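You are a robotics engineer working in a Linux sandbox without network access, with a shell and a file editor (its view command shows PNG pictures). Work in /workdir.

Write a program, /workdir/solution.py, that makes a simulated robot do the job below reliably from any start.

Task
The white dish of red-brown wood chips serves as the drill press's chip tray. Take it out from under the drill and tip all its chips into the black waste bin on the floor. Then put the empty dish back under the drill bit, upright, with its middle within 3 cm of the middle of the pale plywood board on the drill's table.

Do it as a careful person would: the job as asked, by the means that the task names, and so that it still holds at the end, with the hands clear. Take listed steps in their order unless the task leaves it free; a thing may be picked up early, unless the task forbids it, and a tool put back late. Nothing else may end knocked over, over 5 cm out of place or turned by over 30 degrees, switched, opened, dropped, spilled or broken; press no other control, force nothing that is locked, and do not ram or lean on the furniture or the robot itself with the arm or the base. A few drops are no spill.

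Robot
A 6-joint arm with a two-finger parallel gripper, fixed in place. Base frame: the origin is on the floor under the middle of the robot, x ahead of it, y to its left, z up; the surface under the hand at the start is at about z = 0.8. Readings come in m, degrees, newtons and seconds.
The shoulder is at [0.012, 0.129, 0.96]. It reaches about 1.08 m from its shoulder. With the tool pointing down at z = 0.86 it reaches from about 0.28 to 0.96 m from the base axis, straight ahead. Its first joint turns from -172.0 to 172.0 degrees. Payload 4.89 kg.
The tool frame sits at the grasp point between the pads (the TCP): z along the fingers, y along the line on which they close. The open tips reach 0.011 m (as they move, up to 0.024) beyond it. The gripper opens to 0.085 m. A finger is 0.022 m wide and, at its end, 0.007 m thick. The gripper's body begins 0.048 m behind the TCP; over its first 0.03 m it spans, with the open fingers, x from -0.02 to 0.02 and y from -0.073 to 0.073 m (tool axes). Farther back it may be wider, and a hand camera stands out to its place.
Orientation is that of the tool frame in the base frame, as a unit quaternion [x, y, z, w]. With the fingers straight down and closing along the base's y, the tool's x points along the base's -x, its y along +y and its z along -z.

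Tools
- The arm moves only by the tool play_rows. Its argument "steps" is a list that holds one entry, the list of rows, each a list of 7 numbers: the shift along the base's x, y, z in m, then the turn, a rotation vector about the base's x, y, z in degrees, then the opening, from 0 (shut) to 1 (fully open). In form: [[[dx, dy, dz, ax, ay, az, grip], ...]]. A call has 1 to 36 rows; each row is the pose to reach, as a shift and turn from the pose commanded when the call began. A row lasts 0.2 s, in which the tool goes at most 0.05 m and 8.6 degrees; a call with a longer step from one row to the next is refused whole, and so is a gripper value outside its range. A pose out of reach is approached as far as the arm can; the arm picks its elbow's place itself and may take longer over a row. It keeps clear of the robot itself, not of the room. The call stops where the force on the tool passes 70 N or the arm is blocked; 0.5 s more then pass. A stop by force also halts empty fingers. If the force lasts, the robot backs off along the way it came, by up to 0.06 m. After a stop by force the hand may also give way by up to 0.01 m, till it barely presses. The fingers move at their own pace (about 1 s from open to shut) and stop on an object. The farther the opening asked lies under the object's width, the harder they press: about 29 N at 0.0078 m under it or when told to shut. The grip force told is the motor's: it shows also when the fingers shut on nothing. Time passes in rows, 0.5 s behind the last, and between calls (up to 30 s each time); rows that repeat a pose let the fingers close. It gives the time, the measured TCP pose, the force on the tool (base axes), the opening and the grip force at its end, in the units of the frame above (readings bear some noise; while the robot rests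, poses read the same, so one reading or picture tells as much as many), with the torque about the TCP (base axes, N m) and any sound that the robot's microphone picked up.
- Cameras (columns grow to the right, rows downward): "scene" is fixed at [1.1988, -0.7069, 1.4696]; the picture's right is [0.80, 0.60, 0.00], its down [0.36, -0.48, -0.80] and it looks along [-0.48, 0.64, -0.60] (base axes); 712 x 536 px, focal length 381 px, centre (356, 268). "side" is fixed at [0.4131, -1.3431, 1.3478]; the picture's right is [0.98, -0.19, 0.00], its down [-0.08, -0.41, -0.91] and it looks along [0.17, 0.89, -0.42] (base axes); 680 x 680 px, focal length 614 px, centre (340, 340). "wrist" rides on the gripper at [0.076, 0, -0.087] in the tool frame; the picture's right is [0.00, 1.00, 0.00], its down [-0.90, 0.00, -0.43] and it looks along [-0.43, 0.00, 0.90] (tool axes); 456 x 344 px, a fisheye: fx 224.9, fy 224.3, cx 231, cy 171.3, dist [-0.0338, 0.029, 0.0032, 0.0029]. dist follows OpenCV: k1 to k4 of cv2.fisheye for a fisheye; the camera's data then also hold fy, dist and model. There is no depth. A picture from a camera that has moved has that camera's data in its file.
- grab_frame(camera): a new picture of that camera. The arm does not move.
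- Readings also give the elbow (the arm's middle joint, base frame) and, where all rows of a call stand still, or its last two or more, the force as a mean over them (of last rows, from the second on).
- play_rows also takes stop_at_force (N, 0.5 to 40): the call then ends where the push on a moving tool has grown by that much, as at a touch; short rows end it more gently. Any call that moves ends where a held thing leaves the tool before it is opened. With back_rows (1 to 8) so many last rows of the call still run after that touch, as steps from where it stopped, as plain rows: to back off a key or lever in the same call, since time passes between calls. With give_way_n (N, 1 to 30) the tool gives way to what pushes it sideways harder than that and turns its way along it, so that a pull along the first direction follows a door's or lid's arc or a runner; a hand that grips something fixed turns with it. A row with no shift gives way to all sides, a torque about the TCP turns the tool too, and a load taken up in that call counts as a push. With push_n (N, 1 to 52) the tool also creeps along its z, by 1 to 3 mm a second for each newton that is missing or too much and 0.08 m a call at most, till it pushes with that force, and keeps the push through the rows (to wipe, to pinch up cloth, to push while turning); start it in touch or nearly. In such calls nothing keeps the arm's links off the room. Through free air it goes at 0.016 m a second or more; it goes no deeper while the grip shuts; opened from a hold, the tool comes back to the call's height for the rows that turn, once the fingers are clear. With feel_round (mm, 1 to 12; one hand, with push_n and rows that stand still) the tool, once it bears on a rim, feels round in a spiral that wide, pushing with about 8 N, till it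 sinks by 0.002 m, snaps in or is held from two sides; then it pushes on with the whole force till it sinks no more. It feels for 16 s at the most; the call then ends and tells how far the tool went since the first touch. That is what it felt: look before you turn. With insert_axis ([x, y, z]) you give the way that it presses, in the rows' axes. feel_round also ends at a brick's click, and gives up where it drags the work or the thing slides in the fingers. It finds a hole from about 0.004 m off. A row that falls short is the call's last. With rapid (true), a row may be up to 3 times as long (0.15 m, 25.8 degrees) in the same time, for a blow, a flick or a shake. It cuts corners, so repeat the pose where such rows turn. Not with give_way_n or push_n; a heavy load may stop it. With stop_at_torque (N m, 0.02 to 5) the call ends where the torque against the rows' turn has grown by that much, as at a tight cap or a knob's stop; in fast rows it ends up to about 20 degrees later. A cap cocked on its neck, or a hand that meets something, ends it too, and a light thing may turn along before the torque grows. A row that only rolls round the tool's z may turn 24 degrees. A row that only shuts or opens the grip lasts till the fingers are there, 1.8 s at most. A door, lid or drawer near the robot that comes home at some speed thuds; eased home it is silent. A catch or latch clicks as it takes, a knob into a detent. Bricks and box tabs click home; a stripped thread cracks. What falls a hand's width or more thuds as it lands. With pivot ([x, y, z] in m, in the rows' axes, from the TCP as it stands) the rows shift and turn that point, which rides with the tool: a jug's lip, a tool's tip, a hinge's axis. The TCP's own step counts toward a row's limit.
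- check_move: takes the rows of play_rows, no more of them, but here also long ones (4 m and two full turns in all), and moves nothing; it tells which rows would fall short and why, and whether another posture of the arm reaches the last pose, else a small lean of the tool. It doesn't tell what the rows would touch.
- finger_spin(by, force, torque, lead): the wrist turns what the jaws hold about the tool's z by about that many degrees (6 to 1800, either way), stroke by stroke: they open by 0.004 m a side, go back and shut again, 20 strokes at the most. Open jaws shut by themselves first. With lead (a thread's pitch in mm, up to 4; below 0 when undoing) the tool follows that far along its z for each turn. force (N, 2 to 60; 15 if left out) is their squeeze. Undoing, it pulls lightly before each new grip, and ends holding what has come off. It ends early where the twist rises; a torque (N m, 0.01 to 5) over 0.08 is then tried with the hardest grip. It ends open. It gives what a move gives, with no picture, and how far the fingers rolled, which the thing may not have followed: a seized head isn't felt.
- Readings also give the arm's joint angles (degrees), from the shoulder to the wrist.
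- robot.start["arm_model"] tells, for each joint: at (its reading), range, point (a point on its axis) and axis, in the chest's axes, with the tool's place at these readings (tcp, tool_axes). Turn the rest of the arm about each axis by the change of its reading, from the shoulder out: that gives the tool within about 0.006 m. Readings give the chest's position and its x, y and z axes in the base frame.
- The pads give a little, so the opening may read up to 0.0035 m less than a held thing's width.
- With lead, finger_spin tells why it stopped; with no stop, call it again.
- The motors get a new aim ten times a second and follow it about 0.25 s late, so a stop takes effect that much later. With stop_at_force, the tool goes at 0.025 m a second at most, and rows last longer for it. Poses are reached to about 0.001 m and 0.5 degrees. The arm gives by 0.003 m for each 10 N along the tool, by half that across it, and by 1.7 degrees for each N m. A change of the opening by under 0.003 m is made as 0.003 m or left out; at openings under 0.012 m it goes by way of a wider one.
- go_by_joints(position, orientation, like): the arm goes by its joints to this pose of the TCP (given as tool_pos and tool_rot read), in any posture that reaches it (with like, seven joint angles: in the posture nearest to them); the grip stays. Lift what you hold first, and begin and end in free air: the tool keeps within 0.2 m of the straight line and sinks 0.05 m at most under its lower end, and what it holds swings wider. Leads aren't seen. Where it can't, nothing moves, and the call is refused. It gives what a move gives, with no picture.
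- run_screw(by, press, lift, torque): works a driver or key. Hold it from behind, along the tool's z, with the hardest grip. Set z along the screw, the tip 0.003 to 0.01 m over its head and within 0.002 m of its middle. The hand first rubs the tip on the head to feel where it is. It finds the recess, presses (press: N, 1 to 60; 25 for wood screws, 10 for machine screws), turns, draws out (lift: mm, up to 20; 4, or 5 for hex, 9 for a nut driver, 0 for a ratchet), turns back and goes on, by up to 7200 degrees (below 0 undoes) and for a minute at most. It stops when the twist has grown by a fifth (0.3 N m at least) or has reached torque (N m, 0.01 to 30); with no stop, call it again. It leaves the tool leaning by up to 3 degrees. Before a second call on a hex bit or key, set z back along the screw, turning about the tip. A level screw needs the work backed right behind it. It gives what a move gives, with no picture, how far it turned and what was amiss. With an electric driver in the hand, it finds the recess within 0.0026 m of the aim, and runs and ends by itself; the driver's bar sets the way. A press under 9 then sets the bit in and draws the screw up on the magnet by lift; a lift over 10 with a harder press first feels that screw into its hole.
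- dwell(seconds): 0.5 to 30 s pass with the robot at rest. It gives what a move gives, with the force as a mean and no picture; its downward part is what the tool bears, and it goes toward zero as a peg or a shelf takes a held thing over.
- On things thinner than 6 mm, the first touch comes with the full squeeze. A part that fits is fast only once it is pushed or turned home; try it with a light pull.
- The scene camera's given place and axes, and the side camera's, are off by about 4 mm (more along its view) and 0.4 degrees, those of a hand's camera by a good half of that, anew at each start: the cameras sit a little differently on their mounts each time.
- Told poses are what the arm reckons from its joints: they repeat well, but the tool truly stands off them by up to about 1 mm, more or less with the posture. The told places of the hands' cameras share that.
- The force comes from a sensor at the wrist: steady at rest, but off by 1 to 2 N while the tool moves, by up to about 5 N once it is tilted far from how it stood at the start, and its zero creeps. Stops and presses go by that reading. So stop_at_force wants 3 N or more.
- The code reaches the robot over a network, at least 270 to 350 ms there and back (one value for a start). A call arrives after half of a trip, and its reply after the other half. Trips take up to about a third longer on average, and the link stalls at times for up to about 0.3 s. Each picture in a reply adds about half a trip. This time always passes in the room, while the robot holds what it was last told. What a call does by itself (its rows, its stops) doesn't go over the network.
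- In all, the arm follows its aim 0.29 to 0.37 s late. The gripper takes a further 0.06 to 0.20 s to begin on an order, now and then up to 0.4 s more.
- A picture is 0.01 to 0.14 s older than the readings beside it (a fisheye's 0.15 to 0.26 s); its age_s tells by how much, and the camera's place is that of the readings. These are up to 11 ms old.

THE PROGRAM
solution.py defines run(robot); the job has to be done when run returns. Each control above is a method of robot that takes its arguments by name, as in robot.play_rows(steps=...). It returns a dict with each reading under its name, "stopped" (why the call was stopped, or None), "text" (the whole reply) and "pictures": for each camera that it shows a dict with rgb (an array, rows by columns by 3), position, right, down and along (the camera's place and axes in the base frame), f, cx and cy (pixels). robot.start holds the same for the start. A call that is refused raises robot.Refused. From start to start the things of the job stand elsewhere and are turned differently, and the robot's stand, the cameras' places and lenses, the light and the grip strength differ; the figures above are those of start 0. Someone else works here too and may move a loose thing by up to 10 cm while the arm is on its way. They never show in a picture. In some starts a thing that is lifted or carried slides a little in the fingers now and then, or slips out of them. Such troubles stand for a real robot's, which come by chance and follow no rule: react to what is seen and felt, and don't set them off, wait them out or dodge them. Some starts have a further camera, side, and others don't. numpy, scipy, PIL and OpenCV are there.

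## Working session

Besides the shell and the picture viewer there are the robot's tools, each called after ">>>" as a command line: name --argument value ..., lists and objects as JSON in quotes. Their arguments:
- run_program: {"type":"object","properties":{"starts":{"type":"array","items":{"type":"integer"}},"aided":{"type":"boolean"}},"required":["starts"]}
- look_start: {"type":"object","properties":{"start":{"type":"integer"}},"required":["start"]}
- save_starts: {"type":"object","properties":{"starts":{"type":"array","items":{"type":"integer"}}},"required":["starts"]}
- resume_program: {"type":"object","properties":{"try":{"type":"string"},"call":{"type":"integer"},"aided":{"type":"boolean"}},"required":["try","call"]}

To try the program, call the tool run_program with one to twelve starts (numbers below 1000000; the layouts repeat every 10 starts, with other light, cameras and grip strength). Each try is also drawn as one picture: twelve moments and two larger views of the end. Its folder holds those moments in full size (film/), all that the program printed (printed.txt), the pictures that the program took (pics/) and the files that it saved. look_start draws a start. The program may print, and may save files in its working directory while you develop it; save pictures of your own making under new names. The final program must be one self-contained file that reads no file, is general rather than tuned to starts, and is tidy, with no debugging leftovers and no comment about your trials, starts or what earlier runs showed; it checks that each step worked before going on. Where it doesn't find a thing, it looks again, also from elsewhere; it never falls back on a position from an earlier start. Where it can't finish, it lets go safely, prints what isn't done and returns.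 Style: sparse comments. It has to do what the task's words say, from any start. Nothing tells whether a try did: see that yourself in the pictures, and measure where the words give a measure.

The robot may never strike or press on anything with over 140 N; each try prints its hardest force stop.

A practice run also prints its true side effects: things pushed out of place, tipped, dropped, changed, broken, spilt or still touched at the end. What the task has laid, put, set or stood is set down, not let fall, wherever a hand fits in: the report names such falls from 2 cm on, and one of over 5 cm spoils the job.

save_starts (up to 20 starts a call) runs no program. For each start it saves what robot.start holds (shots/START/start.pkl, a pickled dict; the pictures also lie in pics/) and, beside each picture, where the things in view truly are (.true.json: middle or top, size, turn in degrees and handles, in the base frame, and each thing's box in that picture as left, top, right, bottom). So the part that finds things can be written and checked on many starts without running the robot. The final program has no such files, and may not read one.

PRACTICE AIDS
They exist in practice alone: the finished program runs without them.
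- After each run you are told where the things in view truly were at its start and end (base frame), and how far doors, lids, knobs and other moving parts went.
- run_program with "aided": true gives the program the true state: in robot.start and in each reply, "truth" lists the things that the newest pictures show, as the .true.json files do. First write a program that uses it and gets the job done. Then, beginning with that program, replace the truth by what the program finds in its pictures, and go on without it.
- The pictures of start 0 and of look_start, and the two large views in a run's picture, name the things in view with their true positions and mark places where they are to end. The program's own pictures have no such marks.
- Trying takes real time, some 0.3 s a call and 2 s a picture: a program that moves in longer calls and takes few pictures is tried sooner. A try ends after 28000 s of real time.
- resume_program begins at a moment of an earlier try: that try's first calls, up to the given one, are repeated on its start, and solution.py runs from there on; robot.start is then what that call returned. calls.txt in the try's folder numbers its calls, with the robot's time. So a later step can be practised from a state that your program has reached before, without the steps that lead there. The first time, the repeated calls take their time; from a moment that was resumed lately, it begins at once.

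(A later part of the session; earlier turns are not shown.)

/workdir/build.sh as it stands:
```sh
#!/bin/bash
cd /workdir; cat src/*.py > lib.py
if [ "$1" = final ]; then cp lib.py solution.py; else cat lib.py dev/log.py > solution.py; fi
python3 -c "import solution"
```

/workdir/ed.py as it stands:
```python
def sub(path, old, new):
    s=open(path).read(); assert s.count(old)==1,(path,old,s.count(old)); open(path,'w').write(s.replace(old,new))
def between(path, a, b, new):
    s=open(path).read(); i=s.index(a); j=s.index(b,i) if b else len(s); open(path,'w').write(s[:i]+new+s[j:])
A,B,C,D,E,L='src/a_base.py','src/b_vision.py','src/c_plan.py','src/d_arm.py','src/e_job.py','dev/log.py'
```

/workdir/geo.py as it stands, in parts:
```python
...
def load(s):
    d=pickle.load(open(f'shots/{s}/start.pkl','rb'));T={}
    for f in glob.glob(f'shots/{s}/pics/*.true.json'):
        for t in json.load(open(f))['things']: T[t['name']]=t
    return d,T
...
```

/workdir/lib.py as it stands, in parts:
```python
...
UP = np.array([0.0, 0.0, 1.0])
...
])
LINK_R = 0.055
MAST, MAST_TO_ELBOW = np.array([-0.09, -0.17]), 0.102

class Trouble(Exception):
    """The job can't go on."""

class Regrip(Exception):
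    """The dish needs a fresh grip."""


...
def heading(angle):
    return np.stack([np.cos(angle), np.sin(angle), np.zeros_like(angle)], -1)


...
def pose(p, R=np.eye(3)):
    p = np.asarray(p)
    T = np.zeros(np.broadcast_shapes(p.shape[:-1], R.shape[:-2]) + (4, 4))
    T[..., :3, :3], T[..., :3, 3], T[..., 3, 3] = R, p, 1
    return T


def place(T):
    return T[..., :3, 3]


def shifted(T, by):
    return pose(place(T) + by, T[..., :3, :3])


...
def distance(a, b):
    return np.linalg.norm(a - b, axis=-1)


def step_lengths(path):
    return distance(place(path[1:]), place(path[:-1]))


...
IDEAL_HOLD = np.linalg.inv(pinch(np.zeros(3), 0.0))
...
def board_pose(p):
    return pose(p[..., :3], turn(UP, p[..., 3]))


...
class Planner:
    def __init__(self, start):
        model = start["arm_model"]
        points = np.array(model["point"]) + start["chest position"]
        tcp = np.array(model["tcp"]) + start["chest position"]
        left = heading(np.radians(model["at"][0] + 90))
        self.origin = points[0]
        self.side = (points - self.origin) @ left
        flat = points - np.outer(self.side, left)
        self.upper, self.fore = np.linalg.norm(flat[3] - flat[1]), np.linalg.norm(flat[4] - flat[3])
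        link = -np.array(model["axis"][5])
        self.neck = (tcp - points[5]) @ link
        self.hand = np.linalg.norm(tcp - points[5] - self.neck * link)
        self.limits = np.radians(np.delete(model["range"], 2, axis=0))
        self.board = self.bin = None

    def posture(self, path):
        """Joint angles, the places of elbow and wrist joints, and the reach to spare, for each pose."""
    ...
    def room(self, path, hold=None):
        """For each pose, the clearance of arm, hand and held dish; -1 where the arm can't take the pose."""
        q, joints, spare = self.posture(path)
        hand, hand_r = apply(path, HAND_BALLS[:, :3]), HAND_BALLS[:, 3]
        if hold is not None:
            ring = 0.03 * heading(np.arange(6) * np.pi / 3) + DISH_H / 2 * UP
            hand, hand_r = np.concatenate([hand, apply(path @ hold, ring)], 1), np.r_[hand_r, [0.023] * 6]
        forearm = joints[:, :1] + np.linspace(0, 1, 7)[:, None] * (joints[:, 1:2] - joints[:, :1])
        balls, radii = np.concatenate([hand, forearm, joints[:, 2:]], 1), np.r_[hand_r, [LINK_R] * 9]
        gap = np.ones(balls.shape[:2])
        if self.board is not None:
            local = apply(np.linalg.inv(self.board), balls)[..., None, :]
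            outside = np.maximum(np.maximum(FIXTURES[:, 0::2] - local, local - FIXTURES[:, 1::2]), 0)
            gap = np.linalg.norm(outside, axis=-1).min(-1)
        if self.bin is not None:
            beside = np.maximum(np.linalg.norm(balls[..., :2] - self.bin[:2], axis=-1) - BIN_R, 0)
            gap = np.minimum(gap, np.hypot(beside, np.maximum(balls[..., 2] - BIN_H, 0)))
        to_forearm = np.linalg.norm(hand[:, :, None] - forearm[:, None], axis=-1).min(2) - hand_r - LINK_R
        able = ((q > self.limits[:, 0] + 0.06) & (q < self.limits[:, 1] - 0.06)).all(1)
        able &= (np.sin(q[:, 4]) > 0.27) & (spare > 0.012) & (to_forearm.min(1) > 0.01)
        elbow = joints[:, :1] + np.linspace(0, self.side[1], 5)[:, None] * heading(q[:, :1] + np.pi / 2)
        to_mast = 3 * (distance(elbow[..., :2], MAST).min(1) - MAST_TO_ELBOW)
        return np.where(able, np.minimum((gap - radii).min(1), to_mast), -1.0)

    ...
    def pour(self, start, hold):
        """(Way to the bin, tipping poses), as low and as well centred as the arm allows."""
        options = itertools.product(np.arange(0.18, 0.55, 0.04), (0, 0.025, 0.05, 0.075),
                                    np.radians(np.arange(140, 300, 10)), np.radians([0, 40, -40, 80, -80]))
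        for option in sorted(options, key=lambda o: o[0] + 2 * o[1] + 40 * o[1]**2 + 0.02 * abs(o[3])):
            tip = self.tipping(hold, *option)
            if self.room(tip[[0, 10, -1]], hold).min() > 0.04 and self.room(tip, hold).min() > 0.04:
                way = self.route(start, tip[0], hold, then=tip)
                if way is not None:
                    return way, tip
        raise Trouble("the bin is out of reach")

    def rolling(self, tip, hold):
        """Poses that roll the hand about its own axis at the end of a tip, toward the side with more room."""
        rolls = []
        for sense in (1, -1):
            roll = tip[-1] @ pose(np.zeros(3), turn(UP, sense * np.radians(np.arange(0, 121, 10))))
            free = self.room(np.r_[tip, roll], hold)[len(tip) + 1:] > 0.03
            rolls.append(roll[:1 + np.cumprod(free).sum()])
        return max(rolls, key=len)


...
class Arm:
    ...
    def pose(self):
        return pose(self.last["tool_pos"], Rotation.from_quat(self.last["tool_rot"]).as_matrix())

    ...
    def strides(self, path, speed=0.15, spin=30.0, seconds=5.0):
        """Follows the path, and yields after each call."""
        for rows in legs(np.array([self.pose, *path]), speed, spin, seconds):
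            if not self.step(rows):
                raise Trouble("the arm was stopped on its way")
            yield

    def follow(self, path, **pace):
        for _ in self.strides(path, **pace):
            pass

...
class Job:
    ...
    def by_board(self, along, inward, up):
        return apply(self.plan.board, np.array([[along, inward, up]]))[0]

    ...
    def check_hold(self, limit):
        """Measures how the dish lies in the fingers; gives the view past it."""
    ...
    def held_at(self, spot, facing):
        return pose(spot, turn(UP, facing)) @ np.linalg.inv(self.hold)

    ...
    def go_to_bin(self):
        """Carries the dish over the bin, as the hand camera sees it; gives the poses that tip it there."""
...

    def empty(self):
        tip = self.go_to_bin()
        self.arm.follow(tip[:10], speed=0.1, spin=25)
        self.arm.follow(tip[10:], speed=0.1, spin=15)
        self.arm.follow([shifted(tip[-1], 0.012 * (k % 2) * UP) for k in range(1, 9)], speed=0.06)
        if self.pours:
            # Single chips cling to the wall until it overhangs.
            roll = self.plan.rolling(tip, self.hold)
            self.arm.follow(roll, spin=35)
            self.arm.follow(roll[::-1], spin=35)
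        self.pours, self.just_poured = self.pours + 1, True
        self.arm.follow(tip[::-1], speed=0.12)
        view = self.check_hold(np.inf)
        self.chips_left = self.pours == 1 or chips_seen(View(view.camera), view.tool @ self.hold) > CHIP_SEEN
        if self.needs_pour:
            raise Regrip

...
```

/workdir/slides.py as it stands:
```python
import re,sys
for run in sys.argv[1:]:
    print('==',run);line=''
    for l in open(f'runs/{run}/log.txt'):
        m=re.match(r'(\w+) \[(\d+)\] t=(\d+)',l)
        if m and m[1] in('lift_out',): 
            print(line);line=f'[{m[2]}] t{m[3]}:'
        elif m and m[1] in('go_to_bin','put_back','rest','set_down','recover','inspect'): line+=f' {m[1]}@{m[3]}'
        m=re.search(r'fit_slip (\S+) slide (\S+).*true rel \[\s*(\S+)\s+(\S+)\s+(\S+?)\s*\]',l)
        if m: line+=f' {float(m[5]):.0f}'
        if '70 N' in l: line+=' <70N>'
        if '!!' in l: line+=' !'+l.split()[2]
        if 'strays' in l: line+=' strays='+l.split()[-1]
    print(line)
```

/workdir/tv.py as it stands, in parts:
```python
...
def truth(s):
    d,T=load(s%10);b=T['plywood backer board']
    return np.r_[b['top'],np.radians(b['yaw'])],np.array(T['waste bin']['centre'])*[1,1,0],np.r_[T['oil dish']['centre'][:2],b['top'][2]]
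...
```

View /workdir/pics/z.png

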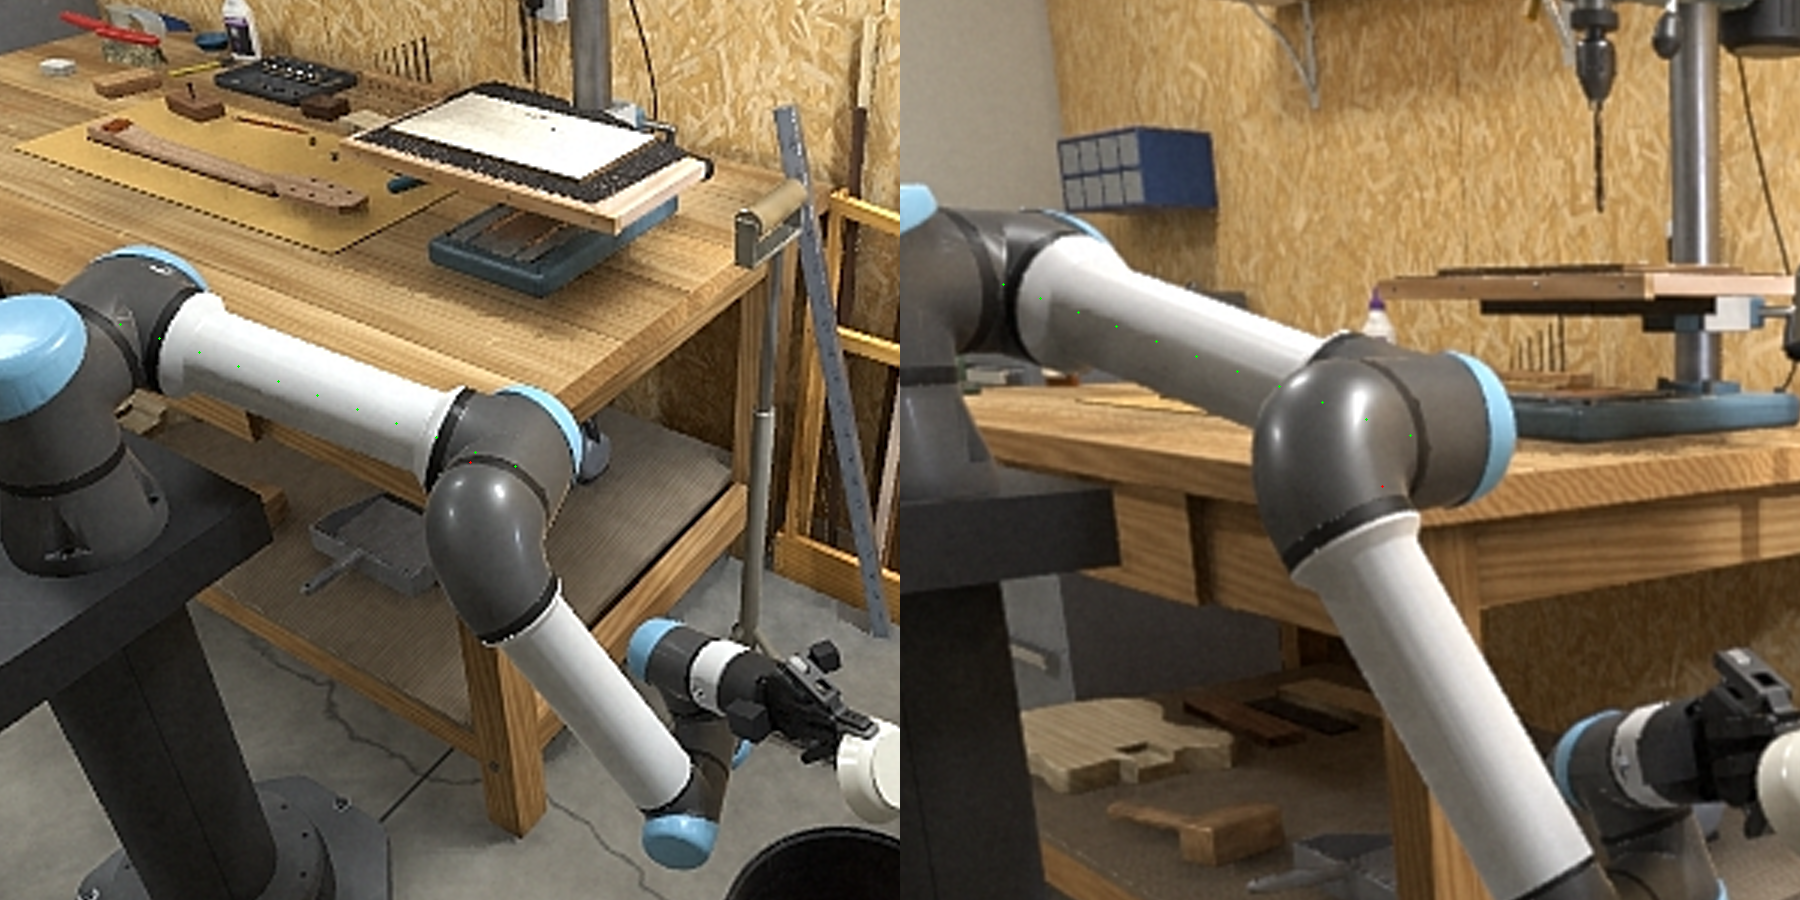

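```bash
cd /workdir && python3 - <<'E'
from ed import *
sub(A,"LINK_R = 0.055\n","LINK_R, UPPER_ARM_R, UPPER_ARM_LEFT = 0.055, 0.075, 0.165\n")
sub(C,"""        balls, radii = np.concatenate([hand, forearm, joints[:, 2:]], 1), np.r_[hand_r, [LINK_R] * 9]
""","""        left = heading(q[:, :1] + np.pi / 2)
        upper_arm = self.origin + np.linspace(0.4, 1, 7)[:, None] * (joints[:, :1] - self.origin) + UPPER_ARM_LEFT * left
        balls = np.concatenate([hand, upper_arm, forearm, joints[:, 2:]], 1)
        radii = np.r_[hand_r, [UPPER_ARM_R] * 7, [LINK_R] * 9]
""")
sub(C,"np.linspace(0, self.side[1], 5)[:, None] * heading(q[:, :1] + np.pi / 2)","np.linspace(0, self.side[1], 5)[:, None] * left")
E
./build.sh; cat > t19.py <<'E'
from tv import *
import time
class R: pass
d,T=load(1);k=Planner(d);tb,tn,td=truth(1);k.board=board_pose(tb);k.bin=tn
P=pose([0.79,0.2757,0.6854],Rotation.from_quat([0.455,0.37,0.511,0.628]).as_matrix())
print('failing pose',k.room(P[None],IDEAL_HOLD))
_t=Planner.tipping;S={}
def t(self,h,*o): S['o']=o;return _t(self,h,*o)
Planner.tipping=t
for s in range(10):
    d,T=load(s);r=R();r.start=d;j=Job(r);k=j.plan;tb,tn,td=truth(s);k.board=board_pose(tb);k.bin=tn
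    j.hold=IDEAL_HOLD
    for P in (j.held_at(j.by_board(0,-.15,.05),j.inward),j.held_at(j.by_board(.15,-.32,-.13),j.inward-.8),j.held_at(j.by_board(.15,-.32,-.13),j.inward+2.5)):
        t0=time.time()
        try:
            w,tip=k.pour(P,IDEAL_HOLD);o=S['o']
            print(s,np.round(o[:2],3),np.degrees(o[2:]).round(),np.degrees(k.posture(tip)[0][-1]).round(),len(k.rolling(tip,IDEAL_HOLD))-1,'way %.2f room %.3f %.3f t %.1f'%(step_lengths(w).sum(),k.room(w,IDEAL_HOLD).min(),k.room(tip,IDEAL_HOLD).min(),time.time()-t0))
        except Trouble: print(s,'none',k.room(P[None],IDEAL_HOLD))
E
python3 t19.py
```

```text
failing pose [-0.0031]
0 [0.34 0.  ] [250.  40.] [ -51.   90.   32.  -22.   22. -143.] 12 way 0.70 room 0.044 0.058 t 0.4
0 [0.34 0.  ] [250.  40.] [ -51.   90.   32.  -22.   22. -143.] 12 way 0.46 room 0.046 0.058 t 0.3
0 [0.34 0.  ] [250.  40.] [ -51.   90.   32.  -22.   22. -143.] 12 way 0.40 room 0.034 0.058 t 0.3
1 [0.22 0.  ] [180.  80.] [  5. 107.  50. 265.  77.  94.] 12 way 0.99 room 0.044 0.052 t 0.1
1 [0.22 0.  ] [180.  80.] [  5. 107.  50. 265.  77.  94.] 12 way 0.74 room 0.046 0.052 t 0.1
1 [0.22 0.  ] [180.  80.] [  5. 107.  50. 265.  77.  94.] 12 way 0.69 room 0.034 0.052 t 0.1
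2 [0.34  0.025] [250.  80.] [ -46.   95.   22.  -29.   22. -144.] 12 way 0.84 room 0.040 0.042 t 0.6
2 [0.34  0.025] [250.  80.] [ -46.   95.   22.  -29.   22. -144.] 12 way 0.48 room 0.042 0.042 t 0.6
2 [0.34  0.025] [250.  80.] [ -46.   95.   22.  -29.   22. -144.] 12 way 0.47 room 0.034 0.042 t 0.6
3 [0.22 0.  ] [150. -40.] [-26. 106.  52. 269. 119.  80.] 12 way 1.01 room 0.044 0.043 t 0.1
3 [0.22 0.  ] [150. -40.] [-26. 106.  52. 269. 119.  80.] 12 way 0.75 room 0.045 0.043 t 0.1
3 [0.22 0.  ] [150. -40.] [-26. 106.  52. 269. 119.  80.] 12 way 0.75 room 0.034 0.043 t 0.1
4 [0.18 0.  ] [250.  40.] [ -70.  104.   27.   -8.   24. -138.] 12 way 1.12 room 0.041 0.070 t 0.1
4 [0.18 0.  ] [250.  40.] [ -70.  104.   27.   -8.   24. -138.] 12 way 0.81 room 0.046 0.070 t 0.1
4 [0.18 0.  ] [250.  40.] [ -70.  104.   27.   -8.   24. -138.] 12 way 0.63 room 0.034 0.070 t 0.0
5 [0.3 0. ] [260.   0.] [ -42.   96.   22.  -11.   29. -126.] 12 way 0.78 room 0.044 0.044 t 0.2
5 [0.3 0. ] [260.   0.] [ -42.   96.   22.  -11.   29. -126.] 12 way 0.51 room 0.041 0.044 t 0.2
5 [0.3 0. ] [260.   0.] [ -42.   96.   22.  -11.   29. -126.] 12 way 0.45 room 0.034 0.044 t 0.2
6 [0.18 0.  ] [250.   0.] [ -69.   96.   46.    7.   25. -133.] 12 way 0.94 room 0.044 0.140 t 0.0
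6 [0.18 0.  ] [250.   0.] [ -69.   96.   46.    7.   25. -133.] 12 way 0.66 room 0.046 0.140 t 0.0
6 [0.18 0.  ] [250.   0.] [ -69.   96.   46.    7.   25. -133.] 12 way 0.64 room 0.034 0.140 t 0.0
7 [0.3 0. ] [270. -80.] [ -47.   84.   48.   13.   39. -113.] 12 way 0.74 room 0.044 0.040 t 0.3
7 [0.3 0. ] [270. -80.] [ -47.   84.   48.   13.   39. -113.] 12 way 0.51 room 0.046 0.040 t 0.3
7 [0.3 0. ] [270. -80.] [ -47.   84.   48.   13.   39. -113.] 12 way 0.47 room 0.034 0.040 t 0.3
8 [0.22 0.  ] [160. -40.] [-13. 106.  53. 268. 105.  85.] 12 way 1.14 room 0.044 0.055 t 0.1
8 [0.22 0.  ] [160. -40.] [-13. 106.  53. 268. 105.  85.] 12 way 0.90 room 0.046 0.055 t 0.1
8 [0.22 0.  ] [160. -40.] [-13. 106.  53. 268. 105.  85.] 12 way 0.86 room 0.034 0.055 t 0.1
9 [0.26 0.05] [170. -80.] [-38. 107.  37. 253.  92.  89.] 12 way 1.04 room 0.044 0.113 t 0.9
9 [0.26 0.05] [170. -80.] [-38. 107.  37. 253.  92.  89.] 12 way 0.78 room 0.046 0.113 t 0.7
9 [0.26 0.05] [170. -80.] [-38. 107.  37. 253.  92.  89.] 12 way 0.77 room 0.034 0.113 t 0.7
```

```bash
cd /workdir && python3 - <<'E'
from ed import *
sub(A,'''class Regrip(Exception):''','''class Stopped(Trouble):
    """The arm didn't get to the end of a move."""


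class Regrip(Exception):''')
sub(C,"        self.board = self.bin = None\n","        self.board = self.bin = None\n        self.pour_margin = 0.04\n")
sub(C,"            if self.room(tip[[0, 10, -1]], hold).min() > 0.04 and self.room(tip, hold).min() > 0.04:\n",
      "            if all(self.room(poses, hold).min() > self.pour_margin for poses in (tip[[0, 10, -1]], tip)):\n")
sub(C,"[len(tip) + 1:] > 0.03","[len(tip) + 1:] > self.pour_margin - 0.01")
sub(C,"""        upper_arm = self.origin + np.linspace(0.4, 1, 7)[:, None] * (joints[:, :1] - self.origin) + UPPER_ARM_LEFT * left
        balls = np.concatenate([hand, upper_arm, forearm, joints[:, 2:]], 1)
""","""        upper_arm = self.origin + np.linspace(0.4, 1, 7)[:, None] * (joints[:, :1] - self.origin)
        balls = np.concatenate([hand, upper_arm + UPPER_ARM_LEFT * left, forearm, joints[:, 2:]], 1)
""")
sub(D,'''                raise Trouble("the arm was stopped on its way")''','''                raise Stopped("the arm was stopped on its way")''')
sub(E,'''                raise Trouble("the arm was stopped on its way")''','''                raise Stopped("the arm was stopped on its way")''')
between(E,"    def empty(self):","        view = self.check_hold(np.inf)\n        self.chips_left",'''    def tip_out(self, tip):
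        self.arm.follow(tip[:10], speed=0.1, spin=25)
        self.arm.follow(tip[10:], speed=0.1, spin=15)
        self.arm.follow([shifted(tip[-1], 0.012 * (k % 2) * UP) for k in range(1, 9)], speed=0.06)
        if self.pours:
            # Single chips cling to the wall until it overhangs.
            roll = self.plan.rolling(tip, self.hold)
            self.arm.follow(roll, spin=35)
            self.arm.follow(roll[::-1], spin=35)

    def empty(self):
        tip = self.go_to_bin()
        try:
            self.tip_out(tip)
        except Stopped:
            self.plan.pour_margin += 0.02
            tip = tip[:1 + distance(place(tip), place(self.arm.pose)).argmin()]
        self.pours, self.just_poured = self.pours + 1, True
        self.arm.follow(tip[::-1], speed=0.12)
''')
E
./build.sh; cat > t20.py <<'E'
from tv import *
import time
class R: pass
_t=Planner.tipping;S={}
def t(self,h,*o): S['o']=o;return _t(self,h,*o)
Planner.tipping=t
for s in range(10):
    d,T=load(s);r=R();r.start=d;j=Job(r);k=j.plan;tb,tn,td=truth(s);k.board=board_pose(tb)
    j.hold=IDEAL_HOLD;P=j.held_at(j.by_board(0,-.15,.05),j.inward);out=[]
    for a in range(0,360,45):
        k.bin=tn+.1*heading(np.radians(a))
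        try: k.pour(P,IDEAL_HOLD);o=S['o'];out.append('%.2f/%.3f'%o[:2])
        except Trouble: out.append('none(%.2f)'%distance(k.bin[:2],k.origin[:2]))
    k.bin=tn
    for m in (.06,.08):
        k.pour_margin=m
        try: k.pour(P,IDEAL_HOLD);o=S['o'];out.append('m %.2f/%.3f'%o[:2])
        except Trouble: out.append('m none')
    print(s,'%.2f'%distance(tn[:2],k.origin[:2]),*out,flush=True)
E
python3 t20.py
```

```text
0 0.73 0.26/0.000 0.38/0.025 0.22/0.025 0.18/0.000 0.18/0.000 0.18/0.025 0.30/0.000 0.26/0.000 m 0.30/0.025 m 0.30/0.025
1 0.82 0.30/0.025 0.26/0.025 0.26/0.000 0.30/0.000 0.22/0.025 0.22/0.025 0.22/0.000 0.26/0.000 m 0.22/0.000 m 0.26/0.000
2 0.77 0.26/0.000 0.34/0.000 0.46/0.000 0.26/0.000 0.22/0.000 0.26/0.000 0.22/0.000 0.26/0.000 m 0.46/0.000 m 0.50/0.000
3 0.76 0.26/0.000 0.22/0.000 0.18/0.025 0.18/0.000 0.18/0.000 0.22/0.025 0.22/0.000 0.26/0.000 m 0.38/0.000 m 0.38/0.000
4 0.68 0.34/0.025 0.22/0.000 0.18/0.000 0.18/0.000 0.18/0.000 0.18/0.000 0.26/0.025 0.22/0.000 m 0.18/0.000 m 0.22/0.000
5 0.71 0.22/0.000 0.50/0.000 0.30/0.025 0.26/0.000 0.18/0.000 0.18/0.000 0.22/0.025 0.46/0.000 m 0.22/0.025 m 0.22/0.025
6 0.64 0.26/0.000 0.18/0.000 0.18/0.000 0.18/0.000 0.18/0.000 0.18/0.000 0.22/0.000 0.22/0.025 m 0.18/0.000 m 0.18/0.000
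7 0.62 0.26/0.025 0.34/0.000 0.50/0.000 0.54/0.000 0.18/0.025 0.18/0.000 0.18/0.000 0.30/0.000 m 0.38/0.000 m 0.38/0.000
8 0.78 0.26/0.000 0.26/0.000 0.30/0.000 0.22/0.000 0.18/0.000 0.22/0.025 0.22/0.000 0.26/0.000 m 0.26/0.000 m 0.34/0.000
9 0.94 none(1.02) 0.30/0.075 0.26/0.000 0.26/0.000 0.26/0.000 0.26/0.025 none(0.99) none(1.03) m 0.26/0.050 m 0.26/0.050
```

```bash
cd /workdir && ./build.sh && cat >> solution.py <<'E'
UPPER_ARM_R = -1.0
_to = Job.tip_out
def _tip_out(self, tip):
    global UPPER_ARM_R
    try:
        _to(self, tip)
    except Stopped:
        UPPER_ARM_R = 0.075
        raise
Job.tip_out = _tip_out
E
```

```text
(no output)
```

>>> run_program --starts '[101]' --aided true

```text
start 101: the program ran to its end; ended at 473 s after 211 calls; force stops 0; side effects: none; picture: runs/028_start101/film.png
truly, at the start (base frame, m): oil dish middle [0.021, 0.698, 0.999], turned 0.0 degrees; waste bin middle [0.836, 0.269, 0.175], turned -111.0 degrees; plywood backer board top [0.05, 0.726, 0.982], turned 0.0 degrees; drill press switch middle [0.043, 0.667, 1.332], turned to -25.0 degrees (shut -25.0, open 25.0); quill lock lever middle [-0.026, 0.739, 1.28], turned to 70.0 degrees (shut 0.0, open 70.0); drill quill middle [0.05, 0.75, 1.289], slid to 0.0 (shut 0.0, open 0.06); drill chuck middle [0.05, 0.75, 1.181], turned to 0.0 degrees (shut 0.0, open 360.0); feed handle middle [0.156, 0.8, 1.327], turned to 0.0 degrees (shut 0.0, open 170.0); plywood board middle [0.051, 0.726, 0.978], turned 0.0 degrees; grip mat middle [0.065, 0.735, 0.972], its own corners [[-0.14, 0.602, 0.972], [0.261, 0.602, 0.972], [0.273, 0.81, 0.972], [-0.14, 0.9, 0.972]], 100% lying open
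truly, at the end (base frame, m): oil dish middle [0.054, 0.734, 0.999], turned 119.0 degrees; waste bin middle [0.836, 0.269, 0.175], turned -111.0 degrees; plywood backer board top [0.05, 0.726, 0.982], turned 0.0 degrees; drill chuck middle [0.05, 0.75, 1.181], turned to 0.0 degrees (shut 0.0, open 360.0); drill press switch middle [0.043, 0.667, 1.332], turned to -25.0 degrees (shut -25.0, open 25.0); quill lock lever middle [-0.026, 0.739, 1.28], turned to 70.0 degrees (shut 0.0, open 70.0); drill quill middle [0.05, 0.75, 1.289], slid to 0.0 (shut 0.0, open 0.06); plywood board middle [0.052, 0.726, 0.978], turned 0.0 degrees; grip mat middle [0.065, 0.735, 0.972], its own corners [[-0.14, 0.602, 0.972], [0.261, 0.602, 0.972], [0.273, 0.81, 0.972], [-0.14, 0.9, 0.972]], 100% lying open; drill press table middle [0.056, 0.745, 0.954], slid to 0.0 (shut 0.0, open 0.04); feed handle middle [0.156, 0.8, 1.327], turned to 0.0 degrees (shut 0.0, open 170.0)
truly, parts that move: drill press switch turns from -25 (shut) to 25 (open) degrees: -25 at the start, -25 to -25 on the way, -25 at the end; quill lock lever turns from 0 (shut) to 70 (open) degrees: 70 at the start, 70 to 70 on the way, 70 at the end; drill quill slides from 0 (shut) to 60 (open) mm: 0 at the start, 0 to 0 on the way, 0 at the end; drill chuck turns from 0 (shut) to 360 (open) degrees: 0 at the start, 0 to 0 on the way, 0 at the end; feed handle turns from 0 (shut) to 170 (open) degrees: 0 at the start, 0 to 0 on the way, 0 at the end; drill press table slides from 0 (shut) to 40 (open) mm: 0 at the start, 0 to 0 on the way, 0 at the end; table crank turns from 0 (shut) to 1800 (open) degrees: 0 at the start, 0 to 0.1 on the way, 0.1 at the end; support roller turns from 0 (shut) to 360 (open) degrees: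 -0 at the start, -0 to -0 on the way, -0 at the end
   [209] strays_seen 0
END t=472 calls 211
```

```bash
cd /workdir && grep -v -E "fit_standing|spot_|stopped in row . *: the force|stopped in row ..: the force" runs/028_start101/log.txt | cut -c1-170 | grep -v fit_slip | tail -50; python3 slides.py 028_start101 | cut -c1-1500
```

```text
take [79] t=150 [0.241 0.461 0.871]
close_on [81] t=152 [0.242 0.462 0.872]
lift_out [86] t=162 [0.23  0.45  0.828]
empty [89] t=166 [0.231 0.45  0.879]
go_to_bin [89] t=166 [0.231 0.45  0.879]
   pour [0.22 0.  ] [160. -40.] way 0.81
   pour [0.22 0.  ] [170.  80.] way 0.17
   !! empty Regrip 
rest [108] t=215 [0.808 0.368 0.568]
set_down [112] t=225 [0.203 0.456 0.852]
take [115] t=234 [0.202 0.475 0.874]
close_on [117] t=238 [0.249 0.454 0.873]
lift_out [122] t=249 [0.235 0.442 0.828]
empty [125] t=253 [0.235 0.442 0.878]
go_to_bin [125] t=253 [0.235 0.442 0.878]
   pour [0.22 0.  ] [180.  80.] way 0.68
   pour [0.26 0.  ] [150. -40.] way 0.33
   pour [0.26 0.  ] [150. -40.] way 0.26
   [137] stopped in row 28: the arm was blocked (upper arm on something outside); the commanded pos [0.6, 1.4, -3.6] 0.006 []
   MISSED [ 0.005 -0.001  0.007] [-0.6 -3.6  1.1] time_s: 285.6 | tool_pos: [0.7933, 0.2772, 0.6896] | tool_rot: [0.467, 0.366, 0.5, 0.631] | contact_force: [0.6, 1.4, -3
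   planned q [[ 15.  69.  67. 166. 120. 129.]
 [ 20. 108.  36. 259. 120.  78.]]
   [139] chips_seen 0.0024
   !! empty Regrip 
rest [139] t=292 [0.877 0.173 0.608]
set_down [143] t=303 [0.231 0.376 0.849]
take [146] t=312 [0.244 0.36  0.874]
close_on [150] t=328 [0.197 0.345 0.872]
lift_out [155] t=340 [0.202 0.365 0.828]
empty [158] t=344 [0.202 0.365 0.877]
go_to_bin [158] t=344 [0.202 0.365 0.877]
   pour [0.22 0.  ] [190.  80.] way 0.69
   [175] chips_seen 0.0000
put_back [175] t=396 [0.771 0.364 0.563]
   !! put_back Regrip 
rest [177] t=400 [0.652 0.431 0.705]
set_down [181] t=409 [0.162 0.441 0.859]
take [184] t=418 [0.15  0.452 0.874]
close_on [186] t=422 [0.194 0.476 0.872]
lift_out [191] t=433 [0.196 0.458 0.828]
put_back [194] t=437 [0.196 0.458 0.878]
   [202] fit_board 1.00 [ 0.0529  0.7316  0.9832 -0.0097] err [2.9 5.6 1.2]
   [202] fit_board 1.00 [ 0.0529  0.7316  0.9832 -0.0095] err [2.9 5.6 1.2]
set_down [205] t=462 [0.053 0.686 1.02 ]
inspect [208] t=469 [0.053 0.668 1.056]
   [209] strays_seen 0
   [209] chips_seen 0.0000
   [211] fit_board 0.93 [ 0.0526  0.7309  0.9832 -0.0039] err [2.6 4.9 1.2]
   [211] fit_board 0.94 [ 0.0525  0.7309  0.9832 -0.004 ] err [2.5 4.9 1.2]
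END t=472 calls 211
== 028_start101
 28
[17] t32: 40 !Regrip rest@36 40 set_down@38 29
[32] t58: 29 30 go_to_bin@66 29 37 37 40 !Regrip rest@81 43 57 set_down@91 30
[61] t112: 30 go_to_bin@117 30 32 33 41 !Regrip rest@132 45 45 set_down@142 29
[86] t162: 30 go_to_bin@166 30 30 33 33 33 32 35 !Regrip rest@215 34 34 set_down@225 29
[122] t249: 29 go_to_bin@253 30 29 29 30 30 30 !Regrip rest@292 29 29 set_down@303 29
[155] t340: 28 go_to_bin@344 29 30 32 32 42 put_back@396 42 !Regrip rest@400 42 42 set_down@409 29
[191] t433: 28 put_back@437 28 28 29 29 29 set_down@462 inspect@469 strays=0
```

```bash
cd /workdir && sed -n 18,75p runs/028_start101/log.txt | cut -c1-175; python3 slides.py 025_start10* 2>/dev/null | cut -c1-220 | head -70
```

```text
   [17] fit_slip 0.32 slide -1.9 [0.9 0. ] est rel [  0.  -36.6  26.2] w 0.006 true rel [ -0.3 -35.5  28.5] tilt 0 foot 0.982 at [0.02 0.65 1.01]
lift_out [17] t=32 [0.023 0.653 1.01 ]
   [20] fit_slip 0.33 slide 7.8 [ 0.  -0.3] est rel [ -0.1 -36.3  36.5] w 0.0048 true rel [ -0.6 -35.8  39.6] tilt 0 foot 0.982 at [0.02 0.63 1.02]
   !! lift_out Regrip 
rest [20] t=36 [0.024 0.633 1.02 ]
   [22] fit_slip 0.39 slide 8.0 [0.2 0. ] est rel [  0.  -36.4  36.5] w 0.0048 true rel [ -0.7 -35.2  40.1] tilt 0 foot 1.0 at [0.02 0.65 1.04]
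set_down [22] t=38 [0.024 0.647 1.038]
   [23] stopped in row 16: the force on the tool changed by as much as was asked; the commanded po [-0.1, -1.8, 0.6] 0.0048 []
take [25] t=47 [0.023 0.63  1.056]
   [27] spot_chips 1.00 [0.0235 0.6961 0.9832] err [0.5 0.1]
   [27] fit_standing 0.49 [0.0245 0.6991 0.9832] err [1.5 3.1]
close_on [27] t=48 [0.024 0.631 1.055]
   [32] fit_slip 0.31 slide -0.3 [ 1.4 -0.1] est rel [ -0.  -36.7  27.5] w 0.006 true rel [ -0.4 -35.6  29. ] tilt 0 foot 0.981 at [0.02 0.65 1.01]
lift_out [32] t=58 [0.024 0.652 1.01 ]
   [35] fit_slip 0.30 slide -0.0 [ 0.4 -0.1] est rel [ -0.  -36.4  28.4] w 0.006 true rel [ -0.7 -35.7  29.4] tilt 0 foot 0.992 at [0.02 0.63 1.02]
   [37] fit_slip 0.29 slide -0.8 [ 0.2 -1.4] est rel [ -0.4 -36.4  27.8] w 0.006 true rel [  0.4 -35.5  29.7] tilt 0 foot 1.032 at [0.02 0.56 1.06]
empty [37] t=66 [0.025 0.563 1.061]
go_to_bin [37] t=66 [0.025 0.563 1.061]
   pour [0.22 0.  ] [170.  80.] way 1.03
   [39] fit_slip 0.44 slide -1.2 [1.1 0.9] est rel [  0.3 -36.6  26.8] w 0.006 true rel [  0.3 -35.3  29.3] tilt 0 foot 1.032 at [0.22 0.5  1.06]
   [41] fit_slip 0.47 slide 4.6 [-1.3  0.2] est rel [  0.1 -35.9  34.1] w 0.0048 true rel [ -0.4 -34.   37. ] tilt 2 foot 0.953 at [0.37 0.45 0.99]
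   [43] fit_slip 0.42 slide 5.1 [-1.6  0. ] est rel [  0.  -35.8  34.7] w 0.0048 true rel [  0.4 -33.9  37.1] tilt 2 foot 0.803 at [0.52 0.46 0.84]
   [45] fit_slip 0.43 slide 9.3 [-1.1  0. ] est rel [  0.  -36.   38.7] w 0.0048 true rel [  0.3 -34.6  40.3] tilt 1 foot 0.659 at [0.66 0.43 0.7 ]
   !! go_to_bin Regrip 
rest [45] t=81 [0.662 0.435 0.7  ]
   [47] fit_slip 0.41 slide 13.0 [-0.6  0.3] est rel [  0.1 -36.1  42.1] w 0.0048 true rel [  0.6 -34.3  43. ] tilt 1 foot 0.884 at [0.46 0.41 0.93]
   [49] fit_slip 0.45 slide 26.7 [-3.8 -1. ] est rel [ -0.3 -35.1  57.7] w 0.0045 true rel [  0.4 -33.   57.4] tilt 3 foot 0.801 at [0.17 0.45 0.86]
set_down [49] t=91 [0.172 0.451 0.857]
   [50] stopped in row 9: the force on the tool changed by as much as was asked; the commanded pos [-0.3, -0.9, -0.9] 0.0045 []
take [52] t=97 [0.166 0.46  0.871]
   [54] spot_chips 0.98 [0.2048 0.4115 0.8012] err [1.8 4.5]
   [54] fit_standing 0.68 [0.2046 0.4077 0.8012] err [1.6 0.7]
close_on [54] t=99 [0.167 0.46  0.872]
   [57] stopped in row 7: the force on the tool changed by as much as was asked; the commanded pos [0.1, -0.7, -0.7] 0.0099 []
   [61] fit_slip 0.45 slide -0.1 [ 0.  -0.1] est rel [ -0.  -36.3  28.6] w 0.006 true rel [ -0.1 -35.5  30. ] tilt 0 foot 0.8 at [0.18 0.45 0.83]
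lift_out [61] t=112 [0.178 0.445 0.829]
   [64] fit_slip 0.44 slide -0.2 [ 0.  -0.1] est rel [ -0.  -36.3  28.5] w 0.006 true rel [  0.3 -35.3  29.7] tilt 0 foot 0.85 at [0.18 0.45 0.88]
empty [64] t=117 [0.178 0.446 0.879]
go_to_bin [64] t=117 [0.178 0.446 0.879]
   pour [0.22 0.  ] [170.  80.] way 0.76
   [66] fit_slip 0.40 slide 0.0 [0. 0.] est rel [  0.  -36.3  28.7] w 0.006 true rel [  0.4 -35.4  29.8] tilt 0 foot 0.849 at [0.34 0.35 0.88]
   [68] fit_slip 0.40 slide 2.2 [-0.4  0. ] est rel [  0.  -36.2  31.2] w 0.0051 true rel [  1.  -34.3  32. ] tilt 1 foot 0.739 at [0.49 0.39 0.77]
   [70] fit_slip 0.42 slide 3.6 [0. 0.] est rel [  0.  -36.3  32.3] w 0.0051 true rel [  1.4 -34.4  32.6] tilt 1 foot 0.632 at [0.65 0.4  0.67]
   [70] spot_bin 0.24 [0.8037 0.2712 0.    ] err [-32.3   2.2]
   pour [0.22 0.  ] [160. -40.] way 0.32
   [72] fit_slip 0.43 slide 13.6 [0.6 0.3] est rel [  0.1 -36.5  41.9] w 0.0048 true rel [  1.9 -35.   40.8] tilt 1 foot 0.591 at [0.73 0.34 0.63]
   !! go_to_bin Regrip 
rest [72] t=132 [0.727 0.342 0.631]
   [74] fit_slip 0.44 slide 16.6 [0.2 0.1] est rel [  0.  -36.4  45.2] w 0.0048 true rel [  1.1 -35.1  45.4] tilt 1 foot 0.801 at [0.49 0.39 0.85]
   [76] fit_slip 0.52 slide 16.6 [0. 0.] est rel [  0.  -36.3  45.2] w 0.0048 true rel [  0.2 -36.3  45.4] tilt 1 foot 0.817 at [0.23 0.45 0.86]
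set_down [76] t=142 [0.233 0.451 0.861]
   [77] stopped in row 17: the force on the tool changed by as much as was asked; the commanded po [1.2, -1.0, -0.1] 0.0048 []
take [79] t=150 [0.241 0.461 0.871]
   [81] spot_chips 0.86 [0.2019 0.4099 0.8012] err [-0.1 -0.1]
   [81] fit_standing 0.68 [0.2014 0.4116 0.8012] err [-0.6  1.6]
close_on [81] t=152 [0.242 0.462 0.872]
   [86] fit_slip 0.44 slide 0.1 [0.4 0. ] est rel [  0.  -36.4  28.5] w 0.006 true rel [  0.8 -36.4  29.4] tilt 0 foot 0.8 at [0.23 0.45 0.83]
lift_out [86] t=162 [0.23  0.45  0.828]
== 025_start10*
```

```bash
cd /workdir && ./build.sh final && cp solution.py solution_v2.py && awk 'length>120' solution.py | wc -l && wc -l solution.py && python3 -m pyflakes solution.py; grep -n "print\|open(" solution.py
```

```text
0
1042 solution.py
1034:            print("Not done: a few chips still cling to the dish.")
1037:        print(f"Not done: {chips}the dish isn't back on the middle of the board: {trouble}.")
1042:            print("The dish couldn't be stood down safely.")
python3.13: No module named pyflakes
```

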